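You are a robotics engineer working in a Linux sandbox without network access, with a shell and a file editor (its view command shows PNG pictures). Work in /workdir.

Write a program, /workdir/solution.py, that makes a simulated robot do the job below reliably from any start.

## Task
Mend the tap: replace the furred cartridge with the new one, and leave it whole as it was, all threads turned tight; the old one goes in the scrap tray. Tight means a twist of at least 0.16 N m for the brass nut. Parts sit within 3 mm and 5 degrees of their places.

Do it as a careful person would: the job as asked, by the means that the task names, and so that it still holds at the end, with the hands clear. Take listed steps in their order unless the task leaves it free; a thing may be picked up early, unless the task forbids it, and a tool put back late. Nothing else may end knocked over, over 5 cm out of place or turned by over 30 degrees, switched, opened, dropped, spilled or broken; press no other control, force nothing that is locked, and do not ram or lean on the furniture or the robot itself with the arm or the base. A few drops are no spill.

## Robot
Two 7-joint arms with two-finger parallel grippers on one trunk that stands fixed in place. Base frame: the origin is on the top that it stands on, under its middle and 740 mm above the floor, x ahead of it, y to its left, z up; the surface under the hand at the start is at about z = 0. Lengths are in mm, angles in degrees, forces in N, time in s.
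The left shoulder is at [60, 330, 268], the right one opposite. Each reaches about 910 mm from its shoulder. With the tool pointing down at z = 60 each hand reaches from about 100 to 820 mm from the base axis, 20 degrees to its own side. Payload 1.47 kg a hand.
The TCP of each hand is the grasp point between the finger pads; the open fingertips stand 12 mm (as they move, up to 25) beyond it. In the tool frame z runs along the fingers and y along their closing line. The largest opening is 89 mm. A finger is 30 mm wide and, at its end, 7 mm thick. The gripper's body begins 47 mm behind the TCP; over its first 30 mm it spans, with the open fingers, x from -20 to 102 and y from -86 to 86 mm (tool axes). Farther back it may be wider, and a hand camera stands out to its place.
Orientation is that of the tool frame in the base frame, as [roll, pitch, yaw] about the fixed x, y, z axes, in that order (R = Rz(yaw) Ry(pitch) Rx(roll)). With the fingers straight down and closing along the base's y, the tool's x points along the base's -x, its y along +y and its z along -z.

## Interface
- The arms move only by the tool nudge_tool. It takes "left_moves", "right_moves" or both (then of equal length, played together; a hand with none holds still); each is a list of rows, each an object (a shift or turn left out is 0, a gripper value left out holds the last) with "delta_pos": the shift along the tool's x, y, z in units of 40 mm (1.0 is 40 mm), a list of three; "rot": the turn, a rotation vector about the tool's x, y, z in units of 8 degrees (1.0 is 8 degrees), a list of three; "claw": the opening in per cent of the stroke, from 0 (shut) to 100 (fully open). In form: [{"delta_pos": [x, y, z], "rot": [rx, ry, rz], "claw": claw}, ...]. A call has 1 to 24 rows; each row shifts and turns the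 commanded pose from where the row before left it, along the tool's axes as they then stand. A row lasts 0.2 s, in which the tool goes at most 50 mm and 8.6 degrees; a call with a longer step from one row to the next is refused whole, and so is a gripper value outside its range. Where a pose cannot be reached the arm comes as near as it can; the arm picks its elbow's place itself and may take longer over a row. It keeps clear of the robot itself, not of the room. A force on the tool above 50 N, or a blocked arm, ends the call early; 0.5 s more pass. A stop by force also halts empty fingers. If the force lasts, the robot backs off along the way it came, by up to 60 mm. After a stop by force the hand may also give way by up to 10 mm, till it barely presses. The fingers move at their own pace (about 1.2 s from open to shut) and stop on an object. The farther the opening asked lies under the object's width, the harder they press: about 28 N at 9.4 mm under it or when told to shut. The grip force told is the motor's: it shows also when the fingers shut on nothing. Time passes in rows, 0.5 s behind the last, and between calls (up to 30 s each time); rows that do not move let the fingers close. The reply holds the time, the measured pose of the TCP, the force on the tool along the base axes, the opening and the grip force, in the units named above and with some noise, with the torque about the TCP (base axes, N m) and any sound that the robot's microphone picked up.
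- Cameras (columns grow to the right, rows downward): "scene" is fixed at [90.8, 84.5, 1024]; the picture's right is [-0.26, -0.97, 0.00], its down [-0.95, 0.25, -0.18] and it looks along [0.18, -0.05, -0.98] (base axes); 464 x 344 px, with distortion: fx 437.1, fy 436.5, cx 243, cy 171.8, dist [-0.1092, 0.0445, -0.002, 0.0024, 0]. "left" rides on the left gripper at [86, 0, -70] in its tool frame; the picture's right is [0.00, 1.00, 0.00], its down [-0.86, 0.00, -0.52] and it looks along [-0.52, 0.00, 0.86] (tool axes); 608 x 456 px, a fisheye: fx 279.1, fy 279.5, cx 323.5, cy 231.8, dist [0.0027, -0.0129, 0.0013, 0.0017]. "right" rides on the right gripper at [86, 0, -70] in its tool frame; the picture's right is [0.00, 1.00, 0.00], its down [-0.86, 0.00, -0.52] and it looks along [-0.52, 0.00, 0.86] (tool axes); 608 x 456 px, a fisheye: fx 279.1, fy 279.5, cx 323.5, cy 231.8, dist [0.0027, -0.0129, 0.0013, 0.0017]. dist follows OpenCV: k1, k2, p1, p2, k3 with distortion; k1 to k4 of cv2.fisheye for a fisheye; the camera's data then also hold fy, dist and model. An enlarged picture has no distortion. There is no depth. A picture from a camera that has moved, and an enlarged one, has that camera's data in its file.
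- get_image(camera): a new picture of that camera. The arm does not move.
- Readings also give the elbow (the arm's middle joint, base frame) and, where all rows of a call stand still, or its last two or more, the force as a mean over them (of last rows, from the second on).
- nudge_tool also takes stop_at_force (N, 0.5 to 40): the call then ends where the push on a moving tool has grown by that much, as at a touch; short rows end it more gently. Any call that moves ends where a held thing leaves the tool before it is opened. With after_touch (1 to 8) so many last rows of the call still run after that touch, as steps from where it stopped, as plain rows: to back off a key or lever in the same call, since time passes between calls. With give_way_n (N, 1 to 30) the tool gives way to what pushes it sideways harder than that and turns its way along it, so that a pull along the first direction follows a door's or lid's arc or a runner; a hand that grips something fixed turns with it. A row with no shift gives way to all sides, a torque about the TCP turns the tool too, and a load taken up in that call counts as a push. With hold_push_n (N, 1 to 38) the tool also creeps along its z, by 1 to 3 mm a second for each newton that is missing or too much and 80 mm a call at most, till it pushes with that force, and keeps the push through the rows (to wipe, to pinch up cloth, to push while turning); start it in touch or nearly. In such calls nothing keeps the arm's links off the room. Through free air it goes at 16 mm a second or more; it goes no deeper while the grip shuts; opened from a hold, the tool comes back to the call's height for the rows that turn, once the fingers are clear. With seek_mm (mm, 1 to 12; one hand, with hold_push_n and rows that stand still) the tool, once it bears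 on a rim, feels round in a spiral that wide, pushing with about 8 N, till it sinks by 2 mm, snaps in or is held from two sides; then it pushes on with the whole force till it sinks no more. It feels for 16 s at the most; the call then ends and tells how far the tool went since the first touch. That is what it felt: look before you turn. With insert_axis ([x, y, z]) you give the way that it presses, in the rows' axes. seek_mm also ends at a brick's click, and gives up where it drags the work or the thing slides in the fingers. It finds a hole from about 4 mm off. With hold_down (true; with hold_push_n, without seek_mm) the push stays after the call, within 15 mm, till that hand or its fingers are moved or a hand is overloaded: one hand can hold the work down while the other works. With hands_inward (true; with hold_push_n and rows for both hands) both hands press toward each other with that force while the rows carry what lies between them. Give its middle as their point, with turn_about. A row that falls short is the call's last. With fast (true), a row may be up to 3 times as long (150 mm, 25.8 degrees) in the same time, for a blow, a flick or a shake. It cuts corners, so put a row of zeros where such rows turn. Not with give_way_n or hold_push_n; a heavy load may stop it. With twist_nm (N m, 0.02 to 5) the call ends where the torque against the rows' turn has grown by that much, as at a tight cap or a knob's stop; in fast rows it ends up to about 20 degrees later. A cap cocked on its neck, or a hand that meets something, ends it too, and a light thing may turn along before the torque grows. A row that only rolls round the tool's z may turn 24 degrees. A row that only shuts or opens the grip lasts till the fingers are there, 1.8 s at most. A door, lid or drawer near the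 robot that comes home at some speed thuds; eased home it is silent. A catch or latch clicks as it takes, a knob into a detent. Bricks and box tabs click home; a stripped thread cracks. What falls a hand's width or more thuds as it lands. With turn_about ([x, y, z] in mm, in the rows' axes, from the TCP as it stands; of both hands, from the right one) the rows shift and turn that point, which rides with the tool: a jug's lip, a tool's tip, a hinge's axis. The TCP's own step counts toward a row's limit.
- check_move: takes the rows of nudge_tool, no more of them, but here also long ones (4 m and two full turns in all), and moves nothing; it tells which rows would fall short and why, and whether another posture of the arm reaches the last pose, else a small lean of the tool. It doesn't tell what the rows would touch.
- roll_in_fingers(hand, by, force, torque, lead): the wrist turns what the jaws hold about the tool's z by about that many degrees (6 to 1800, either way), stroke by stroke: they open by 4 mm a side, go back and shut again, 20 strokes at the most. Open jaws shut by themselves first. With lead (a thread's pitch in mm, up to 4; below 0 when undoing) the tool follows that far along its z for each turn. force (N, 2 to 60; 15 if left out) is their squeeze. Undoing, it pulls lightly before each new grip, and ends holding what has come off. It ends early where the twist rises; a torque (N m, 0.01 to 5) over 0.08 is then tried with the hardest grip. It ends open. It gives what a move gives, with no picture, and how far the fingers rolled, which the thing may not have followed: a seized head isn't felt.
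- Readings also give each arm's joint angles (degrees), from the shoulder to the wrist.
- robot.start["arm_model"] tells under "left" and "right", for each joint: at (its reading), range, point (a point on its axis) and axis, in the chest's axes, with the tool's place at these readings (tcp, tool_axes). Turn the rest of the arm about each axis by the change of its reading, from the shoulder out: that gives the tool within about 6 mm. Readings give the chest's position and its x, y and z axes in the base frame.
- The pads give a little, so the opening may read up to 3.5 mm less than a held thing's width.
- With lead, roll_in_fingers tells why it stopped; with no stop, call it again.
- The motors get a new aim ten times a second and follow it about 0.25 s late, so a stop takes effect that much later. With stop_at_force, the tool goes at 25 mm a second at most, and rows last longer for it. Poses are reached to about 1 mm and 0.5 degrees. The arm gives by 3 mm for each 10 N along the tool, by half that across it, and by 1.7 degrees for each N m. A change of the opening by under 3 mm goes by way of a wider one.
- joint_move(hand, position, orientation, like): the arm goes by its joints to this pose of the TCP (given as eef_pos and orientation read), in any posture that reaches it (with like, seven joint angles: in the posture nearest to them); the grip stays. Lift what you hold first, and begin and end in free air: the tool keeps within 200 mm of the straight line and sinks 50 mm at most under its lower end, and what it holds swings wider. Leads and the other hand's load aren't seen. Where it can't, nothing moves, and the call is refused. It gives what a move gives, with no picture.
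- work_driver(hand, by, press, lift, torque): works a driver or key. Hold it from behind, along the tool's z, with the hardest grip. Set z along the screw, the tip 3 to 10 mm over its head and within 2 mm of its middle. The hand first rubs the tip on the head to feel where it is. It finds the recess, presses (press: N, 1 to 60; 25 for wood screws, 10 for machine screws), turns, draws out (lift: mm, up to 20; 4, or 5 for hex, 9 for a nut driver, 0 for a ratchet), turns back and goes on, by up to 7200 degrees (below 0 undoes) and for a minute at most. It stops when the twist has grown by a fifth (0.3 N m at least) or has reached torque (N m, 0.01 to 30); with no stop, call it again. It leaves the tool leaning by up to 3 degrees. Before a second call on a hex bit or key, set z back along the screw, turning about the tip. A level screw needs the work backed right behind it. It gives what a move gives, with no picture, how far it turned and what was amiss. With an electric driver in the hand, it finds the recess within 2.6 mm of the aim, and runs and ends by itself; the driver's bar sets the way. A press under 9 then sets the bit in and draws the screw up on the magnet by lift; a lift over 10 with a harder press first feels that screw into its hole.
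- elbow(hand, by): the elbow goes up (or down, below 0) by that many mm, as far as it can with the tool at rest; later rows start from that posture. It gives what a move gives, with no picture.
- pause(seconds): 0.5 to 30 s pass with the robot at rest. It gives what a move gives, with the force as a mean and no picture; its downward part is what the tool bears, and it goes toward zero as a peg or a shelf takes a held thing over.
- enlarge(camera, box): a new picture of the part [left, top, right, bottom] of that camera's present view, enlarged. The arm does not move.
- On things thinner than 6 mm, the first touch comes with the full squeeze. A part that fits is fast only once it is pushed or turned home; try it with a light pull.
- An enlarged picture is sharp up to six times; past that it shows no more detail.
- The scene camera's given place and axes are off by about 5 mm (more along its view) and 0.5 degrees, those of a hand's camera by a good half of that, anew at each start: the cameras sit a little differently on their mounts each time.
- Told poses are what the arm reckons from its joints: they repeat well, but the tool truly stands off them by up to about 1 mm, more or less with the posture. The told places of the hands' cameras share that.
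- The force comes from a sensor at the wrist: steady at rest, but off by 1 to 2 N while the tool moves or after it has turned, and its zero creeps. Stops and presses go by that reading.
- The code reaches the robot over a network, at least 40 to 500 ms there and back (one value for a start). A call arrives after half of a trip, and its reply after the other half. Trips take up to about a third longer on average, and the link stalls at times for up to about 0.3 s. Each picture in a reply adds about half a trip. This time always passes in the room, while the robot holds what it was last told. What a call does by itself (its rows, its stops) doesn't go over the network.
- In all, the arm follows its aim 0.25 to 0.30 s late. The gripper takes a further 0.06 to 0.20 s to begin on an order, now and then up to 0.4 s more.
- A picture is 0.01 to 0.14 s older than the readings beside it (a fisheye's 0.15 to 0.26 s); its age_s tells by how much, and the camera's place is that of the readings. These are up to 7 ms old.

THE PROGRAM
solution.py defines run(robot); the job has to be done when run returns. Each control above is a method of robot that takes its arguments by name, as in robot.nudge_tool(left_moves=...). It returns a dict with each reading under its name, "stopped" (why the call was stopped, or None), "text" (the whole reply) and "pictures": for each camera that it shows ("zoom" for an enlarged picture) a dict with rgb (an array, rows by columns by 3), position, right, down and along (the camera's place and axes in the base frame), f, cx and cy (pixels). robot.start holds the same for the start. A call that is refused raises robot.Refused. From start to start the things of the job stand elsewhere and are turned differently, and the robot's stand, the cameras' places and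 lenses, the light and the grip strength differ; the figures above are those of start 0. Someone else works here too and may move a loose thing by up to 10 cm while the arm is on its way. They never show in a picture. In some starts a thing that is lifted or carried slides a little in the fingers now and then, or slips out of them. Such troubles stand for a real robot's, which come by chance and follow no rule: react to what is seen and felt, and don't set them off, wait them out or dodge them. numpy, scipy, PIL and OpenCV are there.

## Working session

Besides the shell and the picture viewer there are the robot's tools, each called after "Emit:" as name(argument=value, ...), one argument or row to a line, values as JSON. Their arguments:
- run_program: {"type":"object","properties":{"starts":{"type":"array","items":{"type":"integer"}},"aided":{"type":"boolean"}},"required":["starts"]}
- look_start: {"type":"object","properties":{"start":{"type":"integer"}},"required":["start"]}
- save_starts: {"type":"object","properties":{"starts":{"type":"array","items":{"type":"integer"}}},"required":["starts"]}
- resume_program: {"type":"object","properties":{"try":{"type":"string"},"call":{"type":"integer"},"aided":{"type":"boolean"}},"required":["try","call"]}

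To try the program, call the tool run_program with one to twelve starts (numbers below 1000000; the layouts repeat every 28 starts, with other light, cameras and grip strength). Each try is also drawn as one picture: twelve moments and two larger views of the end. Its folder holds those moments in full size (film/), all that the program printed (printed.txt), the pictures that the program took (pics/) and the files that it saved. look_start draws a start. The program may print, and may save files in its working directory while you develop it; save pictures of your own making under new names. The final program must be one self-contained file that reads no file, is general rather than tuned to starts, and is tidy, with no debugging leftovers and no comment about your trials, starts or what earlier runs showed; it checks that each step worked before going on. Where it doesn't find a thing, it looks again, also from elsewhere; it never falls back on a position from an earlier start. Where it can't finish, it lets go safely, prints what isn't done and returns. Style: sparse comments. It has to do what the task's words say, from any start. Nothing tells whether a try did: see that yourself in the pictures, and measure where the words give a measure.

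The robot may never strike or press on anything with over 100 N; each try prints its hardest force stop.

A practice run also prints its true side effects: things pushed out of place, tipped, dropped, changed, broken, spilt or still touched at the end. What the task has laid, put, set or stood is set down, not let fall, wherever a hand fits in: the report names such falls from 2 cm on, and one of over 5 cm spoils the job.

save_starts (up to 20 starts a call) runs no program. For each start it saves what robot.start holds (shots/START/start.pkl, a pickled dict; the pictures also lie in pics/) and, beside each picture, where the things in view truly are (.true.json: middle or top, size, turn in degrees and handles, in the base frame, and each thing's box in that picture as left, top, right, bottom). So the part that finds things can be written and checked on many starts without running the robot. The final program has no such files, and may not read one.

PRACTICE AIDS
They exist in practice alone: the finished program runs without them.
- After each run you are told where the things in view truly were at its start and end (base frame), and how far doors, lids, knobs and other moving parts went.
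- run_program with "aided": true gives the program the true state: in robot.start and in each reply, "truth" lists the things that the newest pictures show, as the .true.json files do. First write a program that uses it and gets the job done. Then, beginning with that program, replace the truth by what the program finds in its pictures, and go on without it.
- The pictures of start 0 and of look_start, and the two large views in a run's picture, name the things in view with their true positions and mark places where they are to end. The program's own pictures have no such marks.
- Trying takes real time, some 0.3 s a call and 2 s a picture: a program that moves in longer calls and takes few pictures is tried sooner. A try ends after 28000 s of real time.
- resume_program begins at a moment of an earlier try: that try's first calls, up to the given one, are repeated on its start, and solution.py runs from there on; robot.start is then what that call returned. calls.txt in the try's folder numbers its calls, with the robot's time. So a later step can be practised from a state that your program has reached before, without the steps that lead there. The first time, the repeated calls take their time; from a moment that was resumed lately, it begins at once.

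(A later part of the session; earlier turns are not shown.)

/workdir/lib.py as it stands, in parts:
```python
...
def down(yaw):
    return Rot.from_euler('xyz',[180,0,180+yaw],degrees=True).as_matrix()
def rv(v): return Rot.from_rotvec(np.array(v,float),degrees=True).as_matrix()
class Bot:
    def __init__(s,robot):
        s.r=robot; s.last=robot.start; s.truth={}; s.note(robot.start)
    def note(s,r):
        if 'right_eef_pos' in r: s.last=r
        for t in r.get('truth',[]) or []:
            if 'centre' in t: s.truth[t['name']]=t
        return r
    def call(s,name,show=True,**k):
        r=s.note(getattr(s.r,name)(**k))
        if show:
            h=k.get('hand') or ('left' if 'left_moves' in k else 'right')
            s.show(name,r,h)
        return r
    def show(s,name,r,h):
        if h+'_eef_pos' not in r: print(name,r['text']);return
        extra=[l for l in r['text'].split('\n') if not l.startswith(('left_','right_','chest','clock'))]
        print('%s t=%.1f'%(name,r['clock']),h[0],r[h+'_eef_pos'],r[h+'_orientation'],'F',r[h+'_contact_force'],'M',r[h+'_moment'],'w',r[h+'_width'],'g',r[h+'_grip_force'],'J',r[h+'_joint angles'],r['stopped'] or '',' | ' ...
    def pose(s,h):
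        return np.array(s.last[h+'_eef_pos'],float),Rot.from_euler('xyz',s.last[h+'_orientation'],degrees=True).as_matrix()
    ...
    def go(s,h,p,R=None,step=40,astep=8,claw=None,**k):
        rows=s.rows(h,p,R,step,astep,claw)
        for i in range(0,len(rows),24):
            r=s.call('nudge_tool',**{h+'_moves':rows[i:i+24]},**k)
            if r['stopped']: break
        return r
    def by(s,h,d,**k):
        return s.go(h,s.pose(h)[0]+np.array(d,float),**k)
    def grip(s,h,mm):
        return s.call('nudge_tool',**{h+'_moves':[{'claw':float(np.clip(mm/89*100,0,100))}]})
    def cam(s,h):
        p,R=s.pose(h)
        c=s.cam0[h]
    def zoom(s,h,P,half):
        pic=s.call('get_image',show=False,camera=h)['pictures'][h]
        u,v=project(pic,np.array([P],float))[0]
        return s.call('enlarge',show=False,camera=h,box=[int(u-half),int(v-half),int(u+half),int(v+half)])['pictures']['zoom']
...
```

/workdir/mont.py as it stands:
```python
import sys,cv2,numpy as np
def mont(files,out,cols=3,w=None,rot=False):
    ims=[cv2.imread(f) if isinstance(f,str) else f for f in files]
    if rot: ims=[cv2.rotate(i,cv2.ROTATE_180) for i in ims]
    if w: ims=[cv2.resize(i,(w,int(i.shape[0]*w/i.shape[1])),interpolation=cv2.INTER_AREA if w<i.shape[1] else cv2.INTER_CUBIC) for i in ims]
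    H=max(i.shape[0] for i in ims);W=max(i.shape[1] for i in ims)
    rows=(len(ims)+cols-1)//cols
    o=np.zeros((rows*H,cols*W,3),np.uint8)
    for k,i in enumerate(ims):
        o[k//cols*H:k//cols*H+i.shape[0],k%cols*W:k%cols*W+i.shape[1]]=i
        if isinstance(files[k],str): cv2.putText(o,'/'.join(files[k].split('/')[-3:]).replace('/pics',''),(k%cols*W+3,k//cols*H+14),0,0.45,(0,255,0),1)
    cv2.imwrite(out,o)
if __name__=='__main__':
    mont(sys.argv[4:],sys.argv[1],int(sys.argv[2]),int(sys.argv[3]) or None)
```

Emit:
run_program(
  starts=[0],
  aided=true,
)

```text
start 0: the program ran to its end; ended at 54 s after 36 calls; force stops 0; side effects: none; picture: runs/005_start0/film.png
truly, at the start (base frame, mm): mixer tap middle [321.0, 179.0, 72.0], turned -96.0 degrees; new cartridge middle [377.0, -71.0, 50.0], turned 25.0 degrees; chrome shroud middle [316.0, 131.0, 146.0], turned -96.0 degrees; tap lever middle [319.0, 165.0, 181.0], turned -96.0 degrees; lever cap middle [316.0, 131.0, 198.0], turned -96.0 degrees; scrap tray top [267.0, -156.0, 12.0], turned 79.0 degrees; mixer tap leaflet middle [612.0, 118.0, 133.0], turned -91.0 degrees; blue work board middle [343.0, 94.0, 4.0], turned -89.0 degrees; scrap tray middle [267.0, -156.0, 22.0], turned 79.0 degrees
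truly, at the end (base frame, mm): mixer tap middle [321.0, 179.0, 72.0], turned -96.0 degrees; new cartridge middle [377.0, -71.0, 50.0], turned 25.0 degrees; chrome shroud middle [316.0, 131.0, 146.0], turned -96.0 degrees; tap lever middle [319.0, 165.0, 181.0], turned -96.0 degrees; lever cap middle [316.0, 131.0, 198.0], turned -96.0 degrees; scrap tray top [267.0, -156.0, 12.0], turned 79.0 degrees; blue work board middle [343.0, 94.0, 4.0], turned -89.0 degrees; mixer tap leaflet middle [612.0, 118.0, 133.0], turned -91.0 degrees; scrap tray middle [267.0, -156.0, 22.0], turned 79.0 degrees
 4.8
   pause err [0.2 0.5 1.5] [ 0.12  0.19 -0.  ]
[316, 131, 250] err [0.  0.2 0.4] [ 0.12  0.19 -0.  ] [47.2, 10.5, 14.9, 100.7, -2.7, 69.1, -111.1] 7.8
   pause err [ 0.   0.1 -0.1] [ 0.12  0.19 -0.  ]
[316, 131, 260] err [ 0.  -0.2  0.2] [ 0.12  0.19 -0.  ] [47.1, 10.2, 15.0, 99.5, -2.6, 70.6, -111.2] 9.9
   pause err [ 0.1 -0.1  0.1] [ 0.12  0.19 -0.  ]
[316.5, 131, 260] err [-0.4  0.   0.2] [ 0.12  0.19 -0.  ] [47.2, 10.3, 15.0, 99.4, -2.6, 70.6, -111.2] 12.1
   pause err [-0.4  0.   0.2] [ 0.12  0.19 -0.  ]
[317, 131, 260] err [ 0.  -0.4 -0.1] [ 0.12  0.19 -0.  ] [47.1, 10.3, 15.0, 99.4, -2.6, 70.6, -111.3] 14.3
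   pause err [-0.2 -0.3 -0.1] [ 0.12  0.19 -0.  ]
[317, 131.5, 260] err [ 0.1  0.2 -0.1] [ 0.12  0.19 -0.  ] [47.1, 10.5, 15.0, 99.1, -2.7, 70.7, -111.2] 16.5
   pause err [0.2 0.2 0. ] [ 0.12  0.19 -0.  ]
[317, 132, 260] err [ 0.2 -0.3  0. ] [ 0.12  0.19 -0.  ] [47.1, 10.5, 15.0, 99.1, -2.7, 70.7, -111.2] 18.7
   pause err [ 0.2 -0.3  0. ] [ 0.12  0.19 -0.  ]
[316, 131, 260] err [-0.1  0.2  0.2] [ 0.12  0.19 -0.  ] [47.2, 10.2, 15.1, 99.5, -2.6, 70.6, -111.1] 20.9
   pause err [0.  0.1 0. ] [ 0.12  0.19 -0.  ]
[316, 131, 260] err [0.1 0.1 0.6] [0.15 0.13 0.  ] [49.4, 10.1, 12.6, 99.4, -2.2, 70.6, -67.5] 24.1
   pause err [0.1 0.1 0.5] [0.15 0.13 0.2 ]
[316, 131, 260] err [ 0.4 -0.1  0.2] [ 0.11  0.09 -0.2 ] [51.6, 10.1, 10.1, 99.5, -1.8, 70.5, -21.6] 27.3
   pause err [0.3 0.  0.2] [0.11 0.09 0.  ]
[316, 131, 260] err [0.2 0.1 0.7] [0.21 0.08 0.2 ] [56.1, 9.9, 5.3, 99.5, -0.8, 70.5, 67.3] 31.7
   pause err [0.  0.1 0.7] [0.21 0.08 0.2 ]
[316, 131, 260] err [0.3 0.  0.6] [0.11 0.09 0.1 ] [53.7, 10.0, 7.9, 99.4, -1.3, 70.7, -22.2] 36.1
   pause err [0.2 0.  0.6] [ 0.11  0.09 -0.1 ]
[280, -20, 300] err [-0.5 -0.1  0.3] [ 0.2  -0.02 -0.1 ] [49.3, -19.5, 4.6, 124.6, 1.7, 74.6, -30.8] 39.0
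   pause err [-0.5  0.2  0.1] [ 0.11  0.09 -0.1 ]
[280, -20, 100] err [-0.5  0.4  0.7] [ 0.01  0.1  -0.1 ] [48.1, -4.7, 6.6, 145.6, 1.0, 39.2, -30.0] 42.0
   pause err [-0.7  0.1  0.6] [ 0.11  0.09 -0.1 ]
[280, -20, 300] err [-0.3  0.   1.2] [-0.21 -0.08  0.2 ] [60.5, -19.2, -4.9, 124.1, -1.8, 75.1, -117.9] 46.4
   pause err [-0.3  0.1  0.8] [-0.21 -0.08 -0.  ]
[316, 131, 300] err [-0.5 -0.2  0.4] [ 0.1  -0.01  0.1 ] [61.9, 9.3, -1.0, 93.7, 0.2, 76.9, -113.2] 50.2
   pause err [-0.6 -0.3  0.4] [ 0.1  -0.01  0.1 ]
[316, 131, 260] err [0.2 0.1 2. ] [ 0.1  -0.01  0.1 ] [61.4, 9.9, -0.5, 99.3, 0.1, 70.7, -113.2] 53.1
   pause err [0.2 0.1 1.7] [ 0.1  -0.01  0.1 ]
```

```bash
cd /workdir; cat $(ls -d runs/* | tail -1)/printed.txt
```

```text
[316, 131, 300] err [-0.1  0.3  0. ] [-0.17  0.32  0.  ] [47.7, 10.1, 14.7, 93.0, -2.4, 77.5, -111.3] 1.8
   pause err [-0.1  0.1  0. ] [-0.07  0.31  0.  ]
[316, 131, 260] err [0.3 0.5 1.6] [ 0.12  0.19 -0.  ] [47.3, 10.4, 14.9, 99.0, -2.6, 70.9, -111.2] 4.8
   pause err [0.2 0.5 1.5] [ 0.12  0.19 -0.  ]
[316, 131, 250] err [0.  0.2 0.4] [ 0.12  0.19 -0.  ] [47.2, 10.5, 14.9, 100.7, -2.7, 69.1, -111.1] 7.8
   pause err [ 0.   0.1 -0.1] [ 0.12  0.19 -0.  ]
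[316, 131, 260] err [ 0.  -0.2  0.2] [ 0.12  0.19 -0.  ] [47.1, 10.2, 15.0, 99.5, -2.6, 70.6, -111.2] 9.9
   pause err [ 0.1 -0.1  0.1] [ 0.12  0.19 -0.  ]
[316.5, 131, 260] err [-0.4  0.   0.2] [ 0.12  0.19 -0.  ] [47.2, 10.3, 15.0, 99.4, -2.6, 70.6, -111.2] 12.1
   pause err [-0.4  0.   0.2] [ 0.12  0.19 -0.  ]
[317, 131, 260] err [ 0.  -0.4 -0.1] [ 0.12  0.19 -0.  ] [47.1, 10.3, 15.0, 99.4, -2.6, 70.6, -111.3] 14.3
   pause err [-0.2 -0.3 -0.1] [ 0.12  0.19 -0.  ]
[317, 131.5, 260] err [ 0.1  0.2 -0.1] [ 0.12  0.19 -0.  ] [47.1, 10.5, 15.0, 99.1, -2.7, 70.7, -111.2] 16.5
   pause err [0.2 0.2 0. ] [ 0.12  0.19 -0.  ]
[317, 132, 260] err [ 0.2 -0.3  0. ] [ 0.12  0.19 -0.  ] [47.1, 10.5, 15.0, 99.1, -2.7, 70.7, -111.2] 18.7
   pause err [ 0.2 -0.3  0. ] [ 0.12  0.19 -0.  ]
[316, 131, 260] err [-0.1  0.2  0.2] [ 0.12  0.19 -0.  ] [47.2, 10.2, 15.1, 99.5, -2.6, 70.6, -111.1] 20.9
   pause err [0.  0.1 0. ] [ 0.12  0.19 -0.  ]
[316, 131, 260] err [0.1 0.1 0.6] [0.15 0.13 0.  ] [49.4, 10.1, 12.6, 99.4, -2.2, 70.6, -67.5] 24.1
   pause err [0.1 0.1 0.5] [0.15 0.13 0.2 ]
[316, 131, 260] err [ 0.4 -0.1  0.2] [ 0.11  0.09 -0.2 ] [51.6, 10.1, 10.1, 99.5, -1.8, 70.5, -21.6] 27.3
   pause err [0.3 0.  0.2] [0.11 0.09 0.  ]
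[316, 131, 260] err [0.2 0.1 0.7] [0.21 0.08 0.2 ] [56.1, 9.9, 5.3, 99.5, -0.8, 70.5, 67.3] 31.7
   pause err [0.  0.1 0.7] [0.21 0.08 0.2 ]
[316, 131, 260] err [0.3 0.  0.6] [0.11 0.09 0.1 ] [53.7, 10.0, 7.9, 99.4, -1.3, 70.7, -22.2] 36.1
   pause err [0.2 0.  0.6] [ 0.11  0.09 -0.1 ]
[280, -20, 300] err [-0.5 -0.1  0.3] [ 0.2  -0.02 -0.1 ] [49.3, -19.5, 4.6, 124.6, 1.7, 74.6, -30.8] 39.0
   pause err [-0.5  0.2  0.1] [ 0.11  0.09 -0.1 ]
[280, -20, 100] err [-0.5  0.4  0.7] [ 0.01  0.1  -0.1 ] [48.1, -4.7, 6.6, 145.6, 1.0, 39.2, -30.0] 42.0
   pause err [-0.7  0.1  0.6] [ 0.11  0.09 -0.1 ]
[280, -20, 300] err [-0.3  0.   1.2] [-0.21 -0.08  0.2 ] [60.5, -19.2, -4.9, 124.1, -1.8, 75.1, -117.9] 46.4
   pause err [-0.3  0.1  0.8] [-0.21 -0.08 -0.  ]
[316, 131, 300] err [-0.5 -0.2  0.4] [ 0.1  -0.01  0.1 ] [61.9, 9.3, -1.0, 93.7, 0.2, 76.9, -113.2] 50.2
   pause err [-0.6 -0.3  0.4] [ 0.1  -0.01  0.1 ]
[316, 131, 260] err [0.2 0.1 2. ] [ 0.1  -0.01  0.1 ] [61.4, 9.9, -0.5, 99.3, 0.1, 70.7, -113.2] 53.1
   pause err [0.2 0.1 1.7] [ 0.1  -0.01  0.1 ]
```

```bash
cd /workdir; python3 - <<'E'
s=open('lib.py').read()
s=s.replace("""        s.r=robot; s.last=robot.start; s.truth={}; s.note(robot.start)""","""        s.r=robot; s.last=robot.start; s.truth={}; s.note(robot.start); s.cmd={h:s.pose(h) for h in ('left','right')}""")
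s=s.replace("""        if show:
            h=k.get('hand') or ('left' if 'left_moves' in k else 'right')
""","""        h=k.get('hand') or ('left' if 'left_moves' in k else 'right')
        if name not in ('pause','get_image','enlarge','check_move') and (name!='nudge_tool' or r['stopped'] or 'hold_push_n' in k or 'give_way_n' in k): s.cmd[h]=s.pose(h)
        if show:
""")
s=s.replace("""        rows=s.rows(h,p,R,step,astep,claw)
""","""        if R is None: R=s.cmd[h][1]
        rows=s.rows(h,p,R,step,astep,claw,s.cmd[h]); s.cmd[h]=(np.array(p,float),R)
""")
s=s.replace("s.go(h,s.pose(h)[0]+np","s.go(h,s.cmd[h][0]+np")
s=s.replace("""        extra=[l for l in r['text'].split('\\n') if not l.startswith(('left_','right_','chest','clock'))]""","""        extra=[l for l in r['text'].split('\\n') if not l.startswith(('left_','right_','chest','clock','right joints','left joints'))]""")
s=s.replace(""",'J',r[h+'_joint angles'],r['stopped'] or '',' | '.join(extra), list(r.get('pictures',{})))""",""",'J7',r[h+'_joint angles'][6],' | '.join(extra))""")
s=s.replace("""    def cam(s,h):
        p,R=s.pose(h)
        c=s.cam0[h]
""","""    def fine(s,h,p,R=None,**k):
        s.go(h,p,R,**k);R=s.cmd[h][1]
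        for i in range(3):
            q,Q=s.pose(h)
            if np.linalg.norm((q-p)*[1,1,.5])<.3 and Rot.from_matrix(Q.T@R).magnitude()<.005: break
            s.cmd[h]=(q,Q); s.go(h,p,R)
    def pause(s,t=.5): return s.call('pause',seconds=t)
    def tell(s,*names):
        r=s.call('get_image',camera='scene',show=False)
        for t in r['truth']:
            if 'centre' in t and not any(w in t['name'] for w in ('leaflet','board','tray')): print('   T',t['name'],t['centre'],t['size'],t['yaw'],t['tilt'],t['foot_top_z'])
""")
s=s.replace("def rv(v)","def tip(w): return float(np.interp(w,[0,10,24,35,44,54,70,89],[24.6,25.3,25.3,24.9,23.8,22.4,18.8,12.2]))\ndef rv(v)")
open('lib.py','w').write(s)
E
cat > exp.py <<'E'
def run(robot):
    b=Bot(robot);h='right'
    A=np.array([316,131,0.]);R=down(-96)
    b.go('left',[300,420,400],down(0))
    b.go(h,A+[0,0,290],R,claw=45)
    b.zoom(h,A+[0,0,190],70)
    b.fine(h,A+[0,0,193.5+25.3],R,step=15)
    b.zoom(h,A+[0,0,190],70)
    b.grip(h,0)
    b.pause()
    for i in range(8):
        r=b.by(h,[0,0,1.5],step=.5,stop_at_force=15)
    b.by(h,[0,0,30],step=5,stop_at_force=15)
    b.zoom(h,A+[0,0,205],80)
    b.tell()
E
cat lib.py exp.py > solution.py
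```

```text
(no output)
```

Emit:
run_program(
  starts=[0],
  aided=true,
)

```text
start 0: the program ran to its end; ended at 28 s after 24 calls; force stops 0; side effects: mixer cap is still touched; picture: runs/006_start0/film.png
truly, at the start (base frame, mm): mixer tap middle [321.0, 179.0, 72.0], turned -96.0 degrees; new cartridge middle [377.0, -71.0, 50.0], turned 25.0 degrees; chrome shroud middle [316.0, 131.0, 146.0], turned -96.0 degrees; tap lever middle [319.0, 165.0, 181.0], turned -96.0 degrees; lever cap middle [316.0, 131.0, 198.0], turned -96.0 degrees; scrap tray top [267.0, -156.0, 12.0], turned 79.0 degrees; mixer tap leaflet middle [612.0, 118.0, 133.0], turned -91.0 degrees; blue work board middle [343.0, 94.0, 4.0], turned -89.0 degrees; scrap tray middle [267.0, -156.0, 22.0], turned 79.0 degrees
truly, at the end (base frame, mm): mixer tap middle [321.0, 179.0, 72.0], turned -96.0 degrees; new cartridge middle [377.0, -71.0, 50.0], turned 25.0 degrees; chrome shroud middle [316.0, 131.0, 146.0], turned -96.0 degrees; tap lever middle [320.0, 165.0, 180.0], turned -96.0 degrees; lever cap middle [317.0, 131.0, 240.0], turned -96.0 degrees; furred cartridge middle [316.0, 131.0, 159.0], turned -96.0 degrees; scrap tray top [267.0, -156.0, 12.0], turned 79.0 degrees; blue work board middle [343.0, 94.0, 4.0], turned -89.0 degrees; mixer tap leaflet middle [612.0, 118.0, 133.0], turned -91.0 degrees; scrap tray middle [267.0, -156.0, 22.0], turned 79.0 degrees
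udge_tool t=4.9 r [316.0, 130.8, 289.9] [-179.8, 0.1, 84.1] F [0.7, -0.8, 4.7] M [0.11, 0.08, 0.0] w 40.3 g 0.1 J7 -21.6 
nudge_tool t=7.4 r [316.5, 131.0, 219.5] [-179.8, 0.1, 84.2] F [1.1, -0.5, 4.5] M [0.08, 0.16, 0.0] w 40.3 g 0.2 J7 -21.1 
nudge_tool t=8.4 r [315.0, 131.8, 218.5] [179.6, 0.1, 83.7] F [1.6, -0.8, 4.8] M [0.12, 0.23, 0.0] w 40.3 g 0.0 J7 -20.1 
nudge_tool t=9.3 r [316.0, 130.4, 218.5] [-179.9, 0.0, 84.2] F [1.0, -0.5, 4.2] M [0.07, 0.13, 0.0] w 40.3 g 0.0 J7 -21.2 
nudge_tool t=10.3 r [316.3, 131.5, 219.6] [-179.9, 0.0, 84.2] F [1.2, -0.9, 4.5] M [0.13, 0.16, 0.0] w 40.3 g 0.0 J7 -21.1 
nudge_tool t=12.5 r [315.2, 131.3, 219.6] [-179.8, -0.4, 84.2] F [-1.8, -1.1, 5.1] M [0.09, 0.16, 0.01] w 24.0 g 27.9 J7 -21.4 
pause t=13.8 r [315.2, 131.3, 219.6] [-179.8, -0.4, 84.2] F [-1.7, -1.0, 5.1] M [0.09, 0.18, 0.01] w 24.0 g 28.5 J7 -21.4 
nudge_tool t=15.2 r [315.2, 131.3, 219.6] [-179.8, -0.5, 84.3] F [-2.5, 0.7, -1.7] M [0.07, 0.03, 0.01] w 24.0 g 28.4 J7 -21.4 
nudge_tool t=16.5 r [316.2, 130.9, 223.1] [-180.0, -0.5, 84.1] F [-1.0, 0.2, 0.6] M [0.04, 0.06, 0.0] w 24.0 g 28.0 J7 -21.4 heard: pop
nudge_tool t=17.9 r [316.3, 130.7, 223.1] [-179.9, -0.5, 84.2] F [-0.9, 0.3, -0.5] M [0.03, 0.08, 0.0] w 24.0 g 27.4 J7 -21.4 
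nudge_tool t=19.2 r [316.6, 131.1, 225.0] [-179.9, -0.5, 84.2] F [-0.3, 0.0, 0.0] M [0.02, 0.04, 0.0] w 24.0 g 27.6 J7 -21.4 
nudge_tool t=20.6 r [316.5, 131.0, 226.7] [-179.9, -0.5, 84.2] F [-0.3, -0.1, 0.0] M [0.04, 0.0, 0.01] w 24.0 g 27.8 J7 -21.4 
nudge_tool t=21.9 r [316.4, 130.8, 228.0] [180.0, -0.5, 84.2] F [-0.1, -0.2, -0.2] M [0.04, -0.01, 0.0] w 24.0 g 27.4 J7 -21.4 
nudge_tool t=23.3 r [316.5, 130.9, 229.9] [180.0, -0.5, 84.2] F [-0.1, 0.0, 0.0] M [0.0, 0.0, 0.0] w 24.0 g 27.6 J7 -21.4 
nudge_tool t=24.6 r [316.4, 130.9, 230.7] [180.0, -0.5, 84.2] F [-0.1, -0.2, -0.2] M [0.02, -0.01, 0.0] w 24.0 g 28.1 J7 -21.4 
nudge_tool t=26.6 r [316.3, 130.7, 261.6] [180.0, -0.5, 84.2] F [0.2, 0.1, -0.1] M [-0.01, 0.03, 0.01] w 24.0 g 28.0 J7 -21.6 
   T mixer tap [321.0, 179.0, 72.0] [245.0, 140.0, 127.0] -96.0 0 [8.0, 135.0]
   T new cartridge [377.0, -71.0, 50.0] [35.0, 35.0, 84.0] 25.0 0 [8.0, 92.0]
   T chrome shroud [316.0, 131.0, 146.0] [54.0, 54.0, 46.0] -96.0 0 [123.0, 169.0]
   T tap lever [320.0, 165.0, 180.0] [112.0, 44.0, 20.0] -96.0 2 [168.0, 192.0]
   T lever cap [317.0, 131.0, 240.0] [24.0, 24.0, 14.0] -96.0 0 [233.0, 247.0]
   T furred cartridge [316.0, 131.0, 159.0] [35.0, 35.0, 84.0] -96.0 0 [117.0, 201.0]
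```

```bash
cd /workdir; cat > last.sh <<'E'
d=$(ls -d runs/* | sort -V | tail -1); echo $d
python3 mont.py v/a.png ${1:-3} ${2:-500} $d/pics/*zoom.png
tail -3 $d/calls.txt
E
sh last.sh; cat $(ls -d runs/* | tail -1)/printed.txt
```

```text
runs/006_start0
22 26.8 s get_image
23 27.2 s enlarge
24 27.5 s get_image
nudge_tool t=1.4 l [300.1, 419.9, 400.0] [-179.9, 0.0, -179.9] F [-0.1, -0.2, 0.1] M [0.02, -0.03, 0.0] w 88.8 g 0.2 J7 -157.8 
nudge_tool t=4.9 r [316.0, 130.8, 289.9] [-179.8, 0.1, 84.1] F [0.7, -0.8, 4.7] M [0.11, 0.08, 0.0] w 40.3 g 0.1 J7 -21.6 
nudge_tool t=7.4 r [316.5, 131.0, 219.5] [-179.8, 0.1, 84.2] F [1.1, -0.5, 4.5] M [0.08, 0.16, 0.0] w 40.3 g 0.2 J7 -21.1 
nudge_tool t=8.4 r [315.0, 131.8, 218.5] [179.6, 0.1, 83.7] F [1.6, -0.8, 4.8] M [0.12, 0.23, 0.0] w 40.3 g 0.0 J7 -20.1 
nudge_tool t=9.3 r [316.0, 130.4, 218.5] [-179.9, 0.0, 84.2] F [1.0, -0.5, 4.2] M [0.07, 0.13, 0.0] w 40.3 g 0.0 J7 -21.2 
nudge_tool t=10.3 r [316.3, 131.5, 219.6] [-179.9, 0.0, 84.2] F [1.2, -0.9, 4.5] M [0.13, 0.16, 0.0] w 40.3 g 0.0 J7 -21.1 
nudge_tool t=12.5 r [315.2, 131.3, 219.6] [-179.8, -0.4, 84.2] F [-1.8, -1.1, 5.1] M [0.09, 0.16, 0.01] w 24.0 g 27.9 J7 -21.4 
pause t=13.8 r [315.2, 131.3, 219.6] [-179.8, -0.4, 84.2] F [-1.7, -1.0, 5.1] M [0.09, 0.18, 0.01] w 24.0 g 28.5 J7 -21.4 
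nudge_tool t=15.2 r [315.2, 131.3, 219.6] [-179.8, -0.5, 84.3] F [-2.5, 0.7, -1.7] M [0.07, 0.03, 0.01] w 24.0 g 28.4 J7 -21.4 
nudge_tool t=16.5 r [316.2, 130.9, 223.1] [-180.0, -0.5, 84.1] F [-1.0, 0.2, 0.6] M [0.04, 0.06, 0.0] w 24.0 g 28.0 J7 -21.4 heard: pop
nudge_tool t=17.9 r [316.3, 130.7, 223.1] [-179.9, -0.5, 84.2] F [-0.9, 0.3, -0.5] M [0.03, 0.08, 0.0] w 24.0 g 27.4 J7 -21.4 
nudge_tool t=19.2 r [316.6, 131.1, 225.0] [-179.9, -0.5, 84.2] F [-0.3, 0.0, 0.0] M [0.02, 0.04, 0.0] w 24.0 g 27.6 J7 -21.4 
nudge_tool t=20.6 r [316.5, 131.0, 226.7] [-179.9, -0.5, 84.2] F [-0.3, -0.1, 0.0] M [0.04, 0.0, 0.01] w 24.0 g 27.8 J7 -21.4 
nudge_tool t=21.9 r [316.4, 130.8, 228.0] [180.0, -0.5, 84.2] F [-0.1, -0.2, -0.2] M [0.04, -0.01, 0.0] w 24.0 g 27.4 J7 -21.4 
nudge_tool t=23.3 r [316.5, 130.9, 229.9] [180.0, -0.5, 84.2] F [-0.1, 0.0, 0.0] M [0.0, 0.0, 0.0] w 24.0 g 27.6 J7 -21.4 
nudge_tool t=24.6 r [316.4, 130.9, 230.7] [180.0, -0.5, 84.2] F [-0.1, -0.2, -0.2] M [0.02, -0.01, 0.0] w 24.0 g 28.1 J7 -21.4 
nudge_tool t=26.6 r [316.3, 130.7, 261.6] [180.0, -0.5, 84.2] F [0.2, 0.1, -0.1] M [-0.01, 0.03, 0.01] w 24.0 g 28.0 J7 -21.6 
   T mixer tap [321.0, 179.0, 72.0] [245.0, 140.0, 127.0] -96.0 0 [8.0, 135.0]
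   T new cartridge [377.0, -71.0, 50.0] [35.0, 35.0, 84.0] 25.0 0 [8.0, 92.0]
   T chrome shroud [316.0, 131.0, 146.0] [54.0, 54.0, 46.0] -96.0 0 [123.0, 169.0]
   T tap lever [320.0, 165.0, 180.0] [112.0, 44.0, 20.0] -96.0 2 [168.0, 192.0]
   T lever cap [317.0, 131.0, 240.0] [24.0, 24.0, 14.0] -96.0 0 [233.0, 247.0]
   T furred cartridge [316.0, 131.0, 159.0] [35.0, 35.0, 84.0] -96.0 0 [117.0, 201.0]
```

View /workdir/v/a.png

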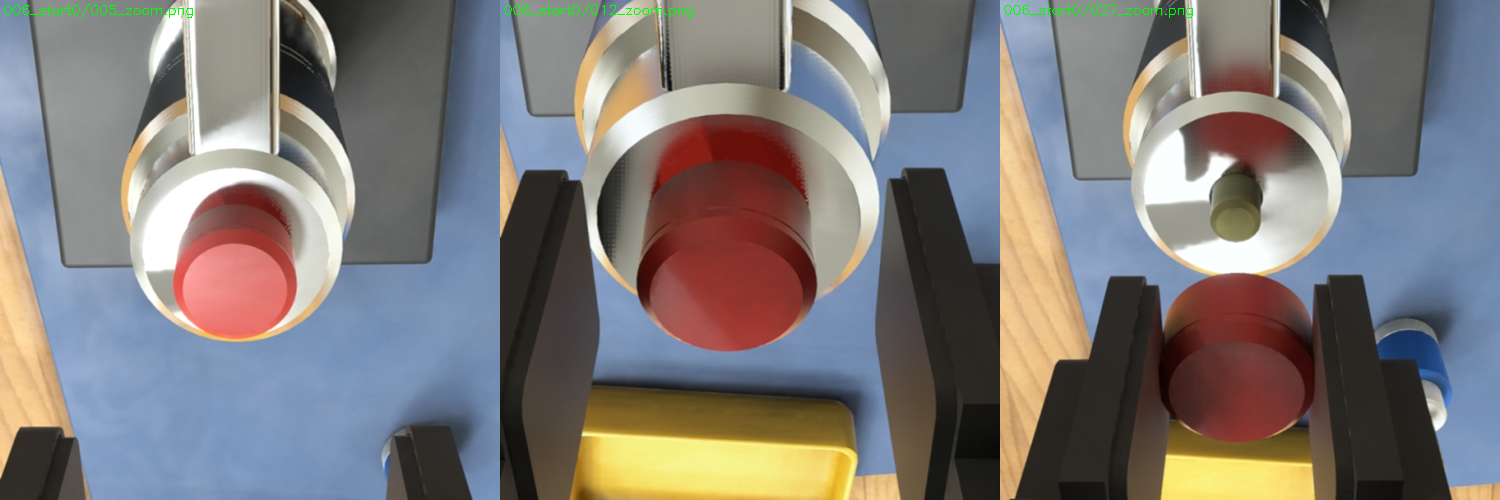

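```bash
cd /workdir; cat > exp.py <<'E'
def run(robot):
    b=Bot(robot);h='right'
    A=np.array([316,131,0.]);R=down(-96);R0=down(-6)
    def park(x,y,z,w):
        b.go(h,[x,y,b.cmd[h][0][2]],R0)
        b.go(h,[x,y,z+8],R0)
        b.go(h,[x,y,z-5],step=1,stop_at_force=3)
        b.grip(h,w)
        b.go(h,[x,y,z+80],R0)
        b.zoom(h,[x,y,20],80)
        b.go(h,[x,y,290],R0)
    park(420,10,36,45)
    b.go(h,A+[0,0,290],R,claw=70)
    b.go(h,A+[0,0,172+23.8+5],R,step=25)
    b.go(h,A+[0,0,172+23.8],R,step=2)
    b.zoom(h,A+[0,0,190],90)
    b.grip(h,0)
    for i in range(3):
        r=b.by(h,[0,0,2],step=1,stop_at_force=15)
    b.by(h,[0,0,60],step=5,stop_at_force=15)
    b.zoom(h,A+[0,0,205],130)
    b.tell()
    park(250,0,8+2+23.8,65)
    b.go(h,A+[0,0,270],R,claw=85)
    b.zoom(h,A+[0,0,170],70)
    b.go(h,A+[0,0,143+22.4+5],R,step=25)
    b.go(h,A+[0,0,143+22.4],R,step=2)
    b.grip(h,0)
    for i in range(5):
        r=b.by(h,[0,0,2],step=1,stop_at_force=15)
    b.tell()
E
cat lib.py exp.py > solution.py
```

```text
(no output)
```

Emit:
resume_program(
  try="006_start0",
  call=21,
  aided=true,
)

```text
start 0: the program ran to its end; ended at 84 s after 41 calls; force stops 0; side effects: mixer shroud is still touched; picture: runs/007_start0/film.png
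truly, at the start (base frame, mm): mixer tap middle [321.0, 179.0, 72.0], turned -96.0 degrees; new cartridge middle [377.0, -71.0, 50.0], turned 25.0 degrees; chrome shroud middle [316.0, 131.0, 146.0], turned -96.0 degrees; tap lever middle [319.0, 165.0, 181.0], turned -96.0 degrees; lever cap middle [316.0, 131.0, 198.0], turned -96.0 degrees; scrap tray top [267.0, -156.0, 12.0], turned 79.0 degrees; mixer tap leaflet middle [612.0, 118.0, 133.0], turned -91.0 degrees; blue work board middle [343.0, 94.0, 4.0], turned -89.0 degrees; scrap tray middle [267.0, -156.0, 22.0], turned 79.0 degrees
truly, at the end (base frame, mm): mixer tap middle [321.0, 179.0, 72.0], turned -96.0 degrees; new cartridge middle [377.0, -71.0, 50.0], turned 25.0 degrees; chrome shroud middle [317.0, 131.0, 156.0], turned -96.0 degrees; tap lever middle [216.0, 3.0, 18.0], turned -6.0 degrees; brass nut middle [316.0, 131.0, 144.0], turned -96.0 degrees; lever cap middle [420.0, 8.0, 15.0], turned -6.0 degrees; furred cartridge middle [316.0, 131.0, 159.0], turned -96.0 degrees; scrap tray top [267.0, -156.0, 12.0], turned 79.0 degrees; blue work board middle [343.0, 94.0, 4.0], turned -89.0 degrees; mixer tap leaflet middle [612.0, 118.0, 133.0], turned -91.0 degrees; scrap tray middle [267.0, -156.0, 22.0], turned 79.0 degrees
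0 g 27.2 J7 -116.4 
nudge_tool t=61.0 r [249.6, -0.2, 41.5] [-179.6, 0.0, 173.7] F [-0.9, 1.3, -4.8] M [-0.2, -0.13, 0.01] w 44.0 g 27.2 J7 -111.6 
nudge_tool t=63.8 r [249.8, 0.2, 32.7] [-179.6, 0.0, 173.7] F [0.0, -0.2, 0.2] M [0.01, 0.03, 0.01] w 44.0 g 27.2 J7 -111.2 stopped in row 11 (right hand): the force on the tool changed by as much as was asked; the commanded pose now lies on the row's line, as far along as the tool got
nudge_tool t=65.3 r [249.9, 0.1, 32.6] [-179.6, 0.0, 173.7] F [-0.1, 0.0, 0.0] M [0.0, -0.01, 0.0] w 65.3 g 0.0 J7 -111.2 
nudge_tool t=66.7 r [249.8, -0.8, 113.7] [179.9, 0.0, 174.2] F [0.1, -0.4, -0.5] M [0.06, 0.01, 0.0] w 65.3 g 0.0 J7 -115.9 
nudge_tool t=69.2 r [249.7, -1.5, 290.0] [179.8, 0.1, 174.2] F [-0.2, -0.2, 0.0] M [0.05, -0.05, 0.01] w 65.3 g 0.0 J7 -117.6 
nudge_tool t=72.4 r [315.6, 129.8, 270.2] [180.0, -0.2, 84.0] F [1.1, -1.1, 4.0] M [0.16, 0.15, 0.01] w 75.2 g 0.0 J7 -20.8 
nudge_tool t=74.6 r [315.9, 130.3, 170.0] [180.0, -0.2, 84.1] F [1.2, -0.9, 4.2] M [0.13, 0.17, 0.0] w 75.2 g 0.0 J7 -19.5 
nudge_tool t=76.0 r [315.9, 130.5, 165.2] [180.0, -0.3, 84.1] F [1.1, -0.7, 4.2] M [0.1, 0.15, -0.01] w 75.2 g 0.0 J7 -19.4 
nudge_tool t=78.1 r [315.9, 130.6, 165.4] [179.9, -0.3, 84.1] F [1.0, -1.3, 4.3] M [0.18, 0.14, 0.0] w 54.1 g 27.7 J7 -19.4 
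nudge_tool t=79.2 r [315.7, 130.4, 167.4] [179.9, -0.3, 84.1] F [-0.3, 0.4, -0.3] M [-0.07, -0.06, -0.01] w 54.1 g 27.1 J7 -19.5 
nudge_tool t=80.4 r [315.7, 130.2, 169.4] [179.9, -0.3, 84.1] F [0.1, 0.1, -0.4] M [-0.02, 0.02, -0.01] w 54.1 g 27.1 J7 -19.5 
nudge_tool t=81.5 r [315.7, 129.9, 171.3] [179.9, -0.3, 84.1] F [0.3, -0.2, -0.1] M [0.04, 0.04, 0.0] w 54.1 g 27.6 J7 -19.6 
nudge_tool t=82.7 r [315.7, 130.4, 173.5] [179.9, -0.3, 84.1] F [-0.2, 0.1, -0.6] M [-0.01, -0.02, 0.01] w 54.1 g 26.7 J7 -19.6 
nudge_tool t=83.8 r [315.7, 130.2, 175.7] [179.9, -0.3, 84.1] F [-0.2, -0.2, -0.4] M [0.03, -0.03, 0.0] w 54.1 g 27.1 J7 -19.6 
   T mixer tap [321.0, 179.0, 72.0] [245.0, 140.0, 127.0] -96.0 0 [8.0, 135.0]
   T new cartridge [377.0, -71.0, 50.0] [35.0, 35.0, 84.0] 25.0 0 [8.0, 92.0]
   T chrome shroud [317.0, 131.0, 156.0] [54.0, 54.0, 46.0] -96.0 0 [133.0, 179.0]
   T tap lever [216.0, 3.0, 18.0] [112.0, 44.0, 20.0] -6.0 0 [8.0, 28.0]
   T brass nut [316.0, 131.0, 144.0] [48.0, 48.0, 33.0] -96.0 0 [127.0, 160.0]
   T lever cap [420.0, 8.0, 15.0] [24.0, 24.0, 14.0] -6.0 0 [8.0, 22.0]
   T furred cartridge [316.0, 131.0, 159.0] [35.0, 35.0, 84.0] -96.0 0 [117.0, 201.0]
```

```bash
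cd /workdir; sh last.sh; cat $(ls -d runs/* | tail -1)/printed.txt
```

```text
runs/007_start0
60 82.7 s nudge_tool
61 83.8 s nudge_tool
62 84.1 s get_image
nudge_tool t=29.7 r [420.0, 8.9, 261.3] [-179.9, -0.2, 173.4] F [-0.9, 1.2, -4.1] M [-0.18, -0.13, 0.02] w 24.0 g 28.1 J7 -129.6 
nudge_tool t=31.7 r [419.4, 8.3, 43.5] [180.0, -0.1, 173.8] F [-0.4, 0.8, -4.4] M [-0.13, -0.07, 0.02] w 24.0 g 27.5 J7 -127.2 
nudge_tool t=34.4 r [419.5, 9.0, 36.5] [-179.9, -0.2, 173.8] F [-0.4, 0.1, 0.7] M [-0.02, -0.04, 0.0] w 24.0 g 27.8 J7 -127.0 stopped in row 10 (right hand): the force on the tool changed by as much as was asked; the commanded pose now lies on the row's line, as far along as the tool got
nudge_tool t=35.7 r [419.6, 9.0, 36.4] [-179.9, -0.1, 173.8] F [-0.2, 0.0, -0.1] M [0.0, -0.04, 0.0] w 45.1 g 0.0 J7 -127.0 
nudge_tool t=36.9 r [419.1, 10.0, 115.7] [180.0, -0.1, 173.8] F [0.0, 0.0, -0.3] M [0.0, 0.0, -0.01] w 45.1 g 0.0 J7 -128.3 
nudge_tool t=39.4 r [419.5, 10.2, 289.3] [-179.9, -0.2, 173.9] F [-0.1, -0.2, -0.3] M [0.02, -0.02, 0.0] w 45.1 g 0.1 J7 -130.0 
nudge_tool t=42.5 r [316.2, 131.1, 289.3] [-180.0, 0.3, 83.8] F [1.1, -0.8, 4.3] M [0.11, 0.16, -0.01] w 62.1 g 0.1 J7 -20.6 
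nudge_tool t=44.0 r [315.7, 131.2, 200.2] [-180.0, 0.3, 83.9] F [0.9, -1.2, 4.0] M [0.17, 0.13, -0.01] w 62.1 g 0.2 J7 -19.9 
nudge_tool t=45.4 r [316.0, 131.3, 195.2] [-180.0, 0.3, 83.9] F [0.8, -1.0, 4.2] M [0.14, 0.12, 0.0] w 62.1 g 0.0 J7 -19.8 
nudge_tool t=48.2 r [316.0, 131.3, 195.4] [-180.0, 0.2, 83.9] F [0.7, -1.1, 4.7] M [0.14, 0.12, -0.01] w 44.0 g 27.7 J7 -19.8 
nudge_tool t=49.4 r [315.7, 131.2, 196.4] [-180.0, 0.3, 83.9] F [-0.3, 0.2, -0.7] M [-0.06, -0.04, 0.01] w 44.0 g 27.3 J7 -19.8 
nudge_tool t=50.5 r [315.6, 131.1, 198.8] [-180.0, 0.3, 83.9] F [-0.2, 0.2, -1.3] M [-0.02, -0.02, 0.0] w 44.0 g 27.4 J7 -19.9 
nudge_tool t=51.7 r [315.5, 131.0, 200.8] [-180.0, 0.3, 83.9] F [0.2, 0.1, -0.9] M [-0.03, 0.03, -0.01] w 44.0 g 27.5 J7 -19.9 
nudge_tool t=54.8 r [315.6, 131.8, 261.8] [-180.0, 0.2, 84.0] F [-0.1, -0.1, -0.8] M [0.01, -0.01, 0.0] w 44.0 g 27.3 J7 -20.5 
   T mixer tap [321.0, 179.0, 72.0] [245.0, 140.0, 127.0] -96.0 0 [8.0, 135.0]
   T new cartridge [377.0, -71.0, 50.0] [35.0, 35.0, 84.0] 25.0 0 [8.0, 92.0]
   T chrome shroud [316.0, 131.0, 146.0] [54.0, 54.0, 46.0] -96.0 0 [123.0, 169.0]
   T tap lever [320.0, 165.0, 246.0] [112.0, 44.0, 20.0] -95.0 2 [233.0, 258.0]
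   T lever cap [420.0, 8.0, 15.0] [24.0, 24.0, 14.0] -6.0 0 [8.0, 22.0]
nudge_tool t=59.0 r [249.9, 0.1, 261.6] [-179.7, 0.0, 173.8] F [-1.1, 0.7, -5.2] M [-0.16, -0.16, 0.03] w 44.0 g 27.2 J7 -116.4 
nudge_tool t=61.0 r [249.6, -0.2, 41.5] [-179.6, 0.0, 173.7] F [-0.9, 1.3, -4.8] M [-0.2, -0.13, 0.01] w 44.0 g 27.2 J7 -111.6 
nudge_tool t=63.8 r [249.8, 0.2, 32.7] [-179.6, 0.0, 173.7] F [0.0, -0.2, 0.2] M [0.01, 0.03, 0.01] w 44.0 g 27.2 J7 -111.2 stopped in row 11 (right hand): the force on the tool changed by as much as was asked; the commanded pose now lies on the row's line, as far along as the tool got
nudge_tool t=65.3 r [249.9, 0.1, 32.6] [-179.6, 0.0, 173.7] F [-0.1, 0.0, 0.0] M [0.0, -0.01, 0.0] w 65.3 g 0.0 J7 -111.2 
nudge_tool t=66.7 r [249.8, -0.8, 113.7] [179.9, 0.0, 174.2] F [0.1, -0.4, -0.5] M [0.06, 0.01, 0.0] w 65.3 g 0.0 J7 -115.9 
nudge_tool t=69.2 r [249.7, -1.5, 290.0] [179.8, 0.1, 174.2] F [-0.2, -0.2, 0.0] M [0.05, -0.05, 0.01] w 65.3 g 0.0 J7 -117.6 
nudge_tool t=72.4 r [315.6, 129.8, 270.2] [180.0, -0.2, 84.0] F [1.1, -1.1, 4.0] M [0.16, 0.15, 0.01] w 75.2 g 0.0 J7 -20.8 
nudge_tool t=74.6 r [315.9, 130.3, 170.0] [180.0, -0.2, 84.1] F [1.2, -0.9, 4.2] M [0.13, 0.17, 0.0] w 75.2 g 0.0 J7 -19.5 
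nudge_tool t=76.0 r [315.9, 130.5, 165.2] [180.0, -0.3, 84.1] F [1.1, -0.7, 4.2] M [0.1, 0.15, -0.01] w 75.2 g 0.0 J7 -19.4 
nudge_tool t=78.1 r [315.9, 130.6, 165.4] [179.9, -0.3, 84.1] F [1.0, -1.3, 4.3] M [0.18, 0.14, 0.0] w 54.1 g 27.7 J7 -19.4 
nudge_tool t=79.2 r [315.7, 130.4, 167.4] [179.9, -0.3, 84.1] F [-0.3, 0.4, -0.3] M [-0.07, -0.06, -0.01] w 54.1 g 27.1 J7 -19.5 
nudge_tool t=80.4 r [315.7, 130.2, 169.4] [179.9, -0.3, 84.1] F [0.1, 0.1, -0.4] M [-0.02, 0.02, -0.01] w 54.1 g 27.1 J7 -19.5 
nudge_tool t=81.5 r [315.7, 129.9, 171.3] [179.9, -0.3, 84.1] F [0.3, -0.2, -0.1] M [0.04, 0.04, 0.0] w 54.1 g 27.6 J7 -19.6 
nudge_tool t=82.7 r [315.7, 130.4, 173.5] [179.9, -0.3, 84.1] F [-0.2, 0.1, -0.6] M [-0.01, -0.02, 0.01] w 54.1 g 26.7 J7 -19.6 
nudge_tool t=83.8 r [315.7, 130.2, 175.7] [179.9, -0.3, 84.1] F [-0.2, -0.2, -0.4] M [0.03, -0.03, 0.0] w 54.1 g 27.1 J7 -19.6 
   T mixer tap [321.0, 179.0, 72.0] [245.0, 140.0, 127.0] -96.0 0 [8.0, 135.0]
   T new cartridge [377.0, -71.0, 50.0] [35.0, 35.0, 84.0] 25.0 0 [8.0, 92.0]
   T chrome shroud [317.0, 131.0, 156.0] [54.0, 54.0, 46.0] -96.0 0 [133.0, 179.0]
   T tap lever [216.0, 3.0, 18.0] [112.0, 44.0, 20.0] -6.0 0 [8.0, 28.0]
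   T brass nut [316.0, 131.0, 144.0] [48.0, 48.0, 33.0] -96.0 0 [127.0, 160.0]
   T lever cap [420.0, 8.0, 15.0] [24.0, 24.0, 14.0] -6.0 0 [8.0, 22.0]
   T furred cartridge [316.0, 131.0, 159.0] [35.0, 35.0, 84.0] -96.0 0 [117.0, 201.0]
```

View /workdir/v/a.png

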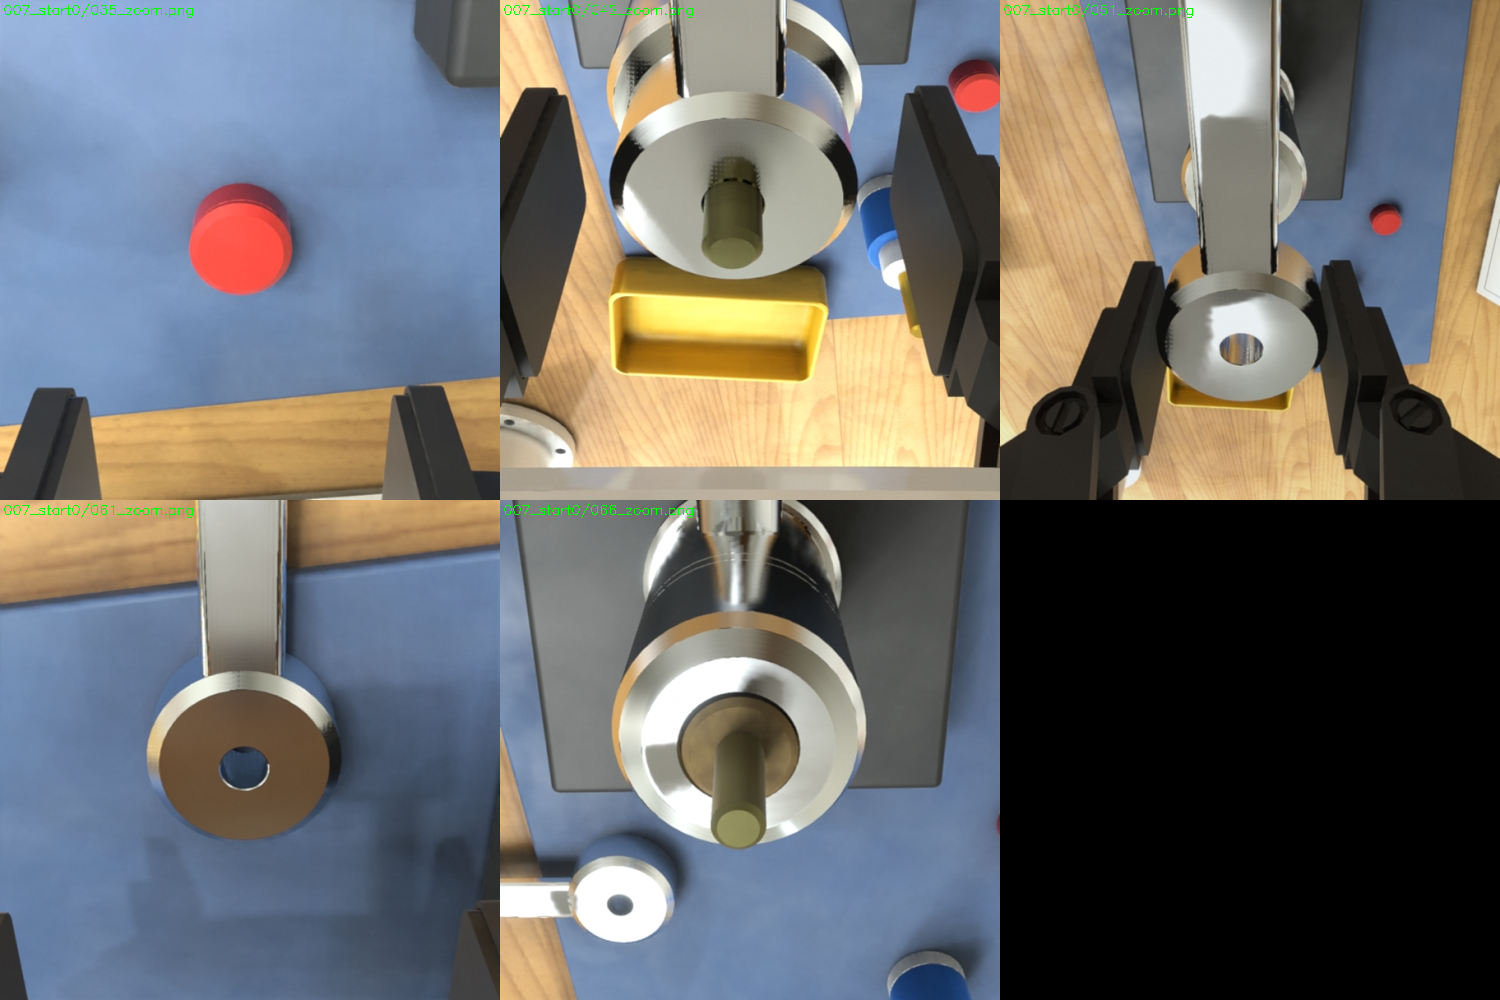

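```bash
cd /workdir; cat > exp.py <<'E'
def run(robot):
    b=Bot(robot);h='right'
    A=np.array([316,131,0.]);R=down(-96);R0=down(-6)
    def park(x,y,z,w):
        b.go(h,[x,y,b.cmd[h][0][2]],R0)
        b.go(h,[x,y,z+8],R0)
        b.go(h,[x,y,z-5],step=1,stop_at_force=3)
        b.grip(h,w)
        b.go(h,[x,y,z+80],R0)
        b.zoom(h,[x,y,30],80)
        b.go(h,[x,y,290],R0)
    b.go(h,A+[0,0,260],R,step=10)
    b.zoom(h,A+[0,0,230],140)
    park(335,-10,8+20+22.4,72)
    b.go(h,A+[0,0,270],R,claw=75)
    b.zoom(h,A+[0,0,160],70)
    b.go(h,A+[0,0,140+23.3+5],R,step=25)
    b.go(h,A+[0,0,140+23.3],R,step=2)
    b.zoom(h,A+[0,0,160],140)
    b.grip(h,0)
    b.pause()
    for i in range(3):
        b.call('nudge_tool',right_moves=[{'rot':[0,0,-.125]}]*2)
    for i in range(6):
        b.call('nudge_tool',right_moves=[{'rot':[0,0,-.5]}]*2)
    b.tell()
    for i in range(3):
        b.call('roll_in_fingers',hand=h,by=-360,lead=-2,force=30)
        b.tell()
E
cat lib.py exp.py > solution.py
```

```text
(no output)
```

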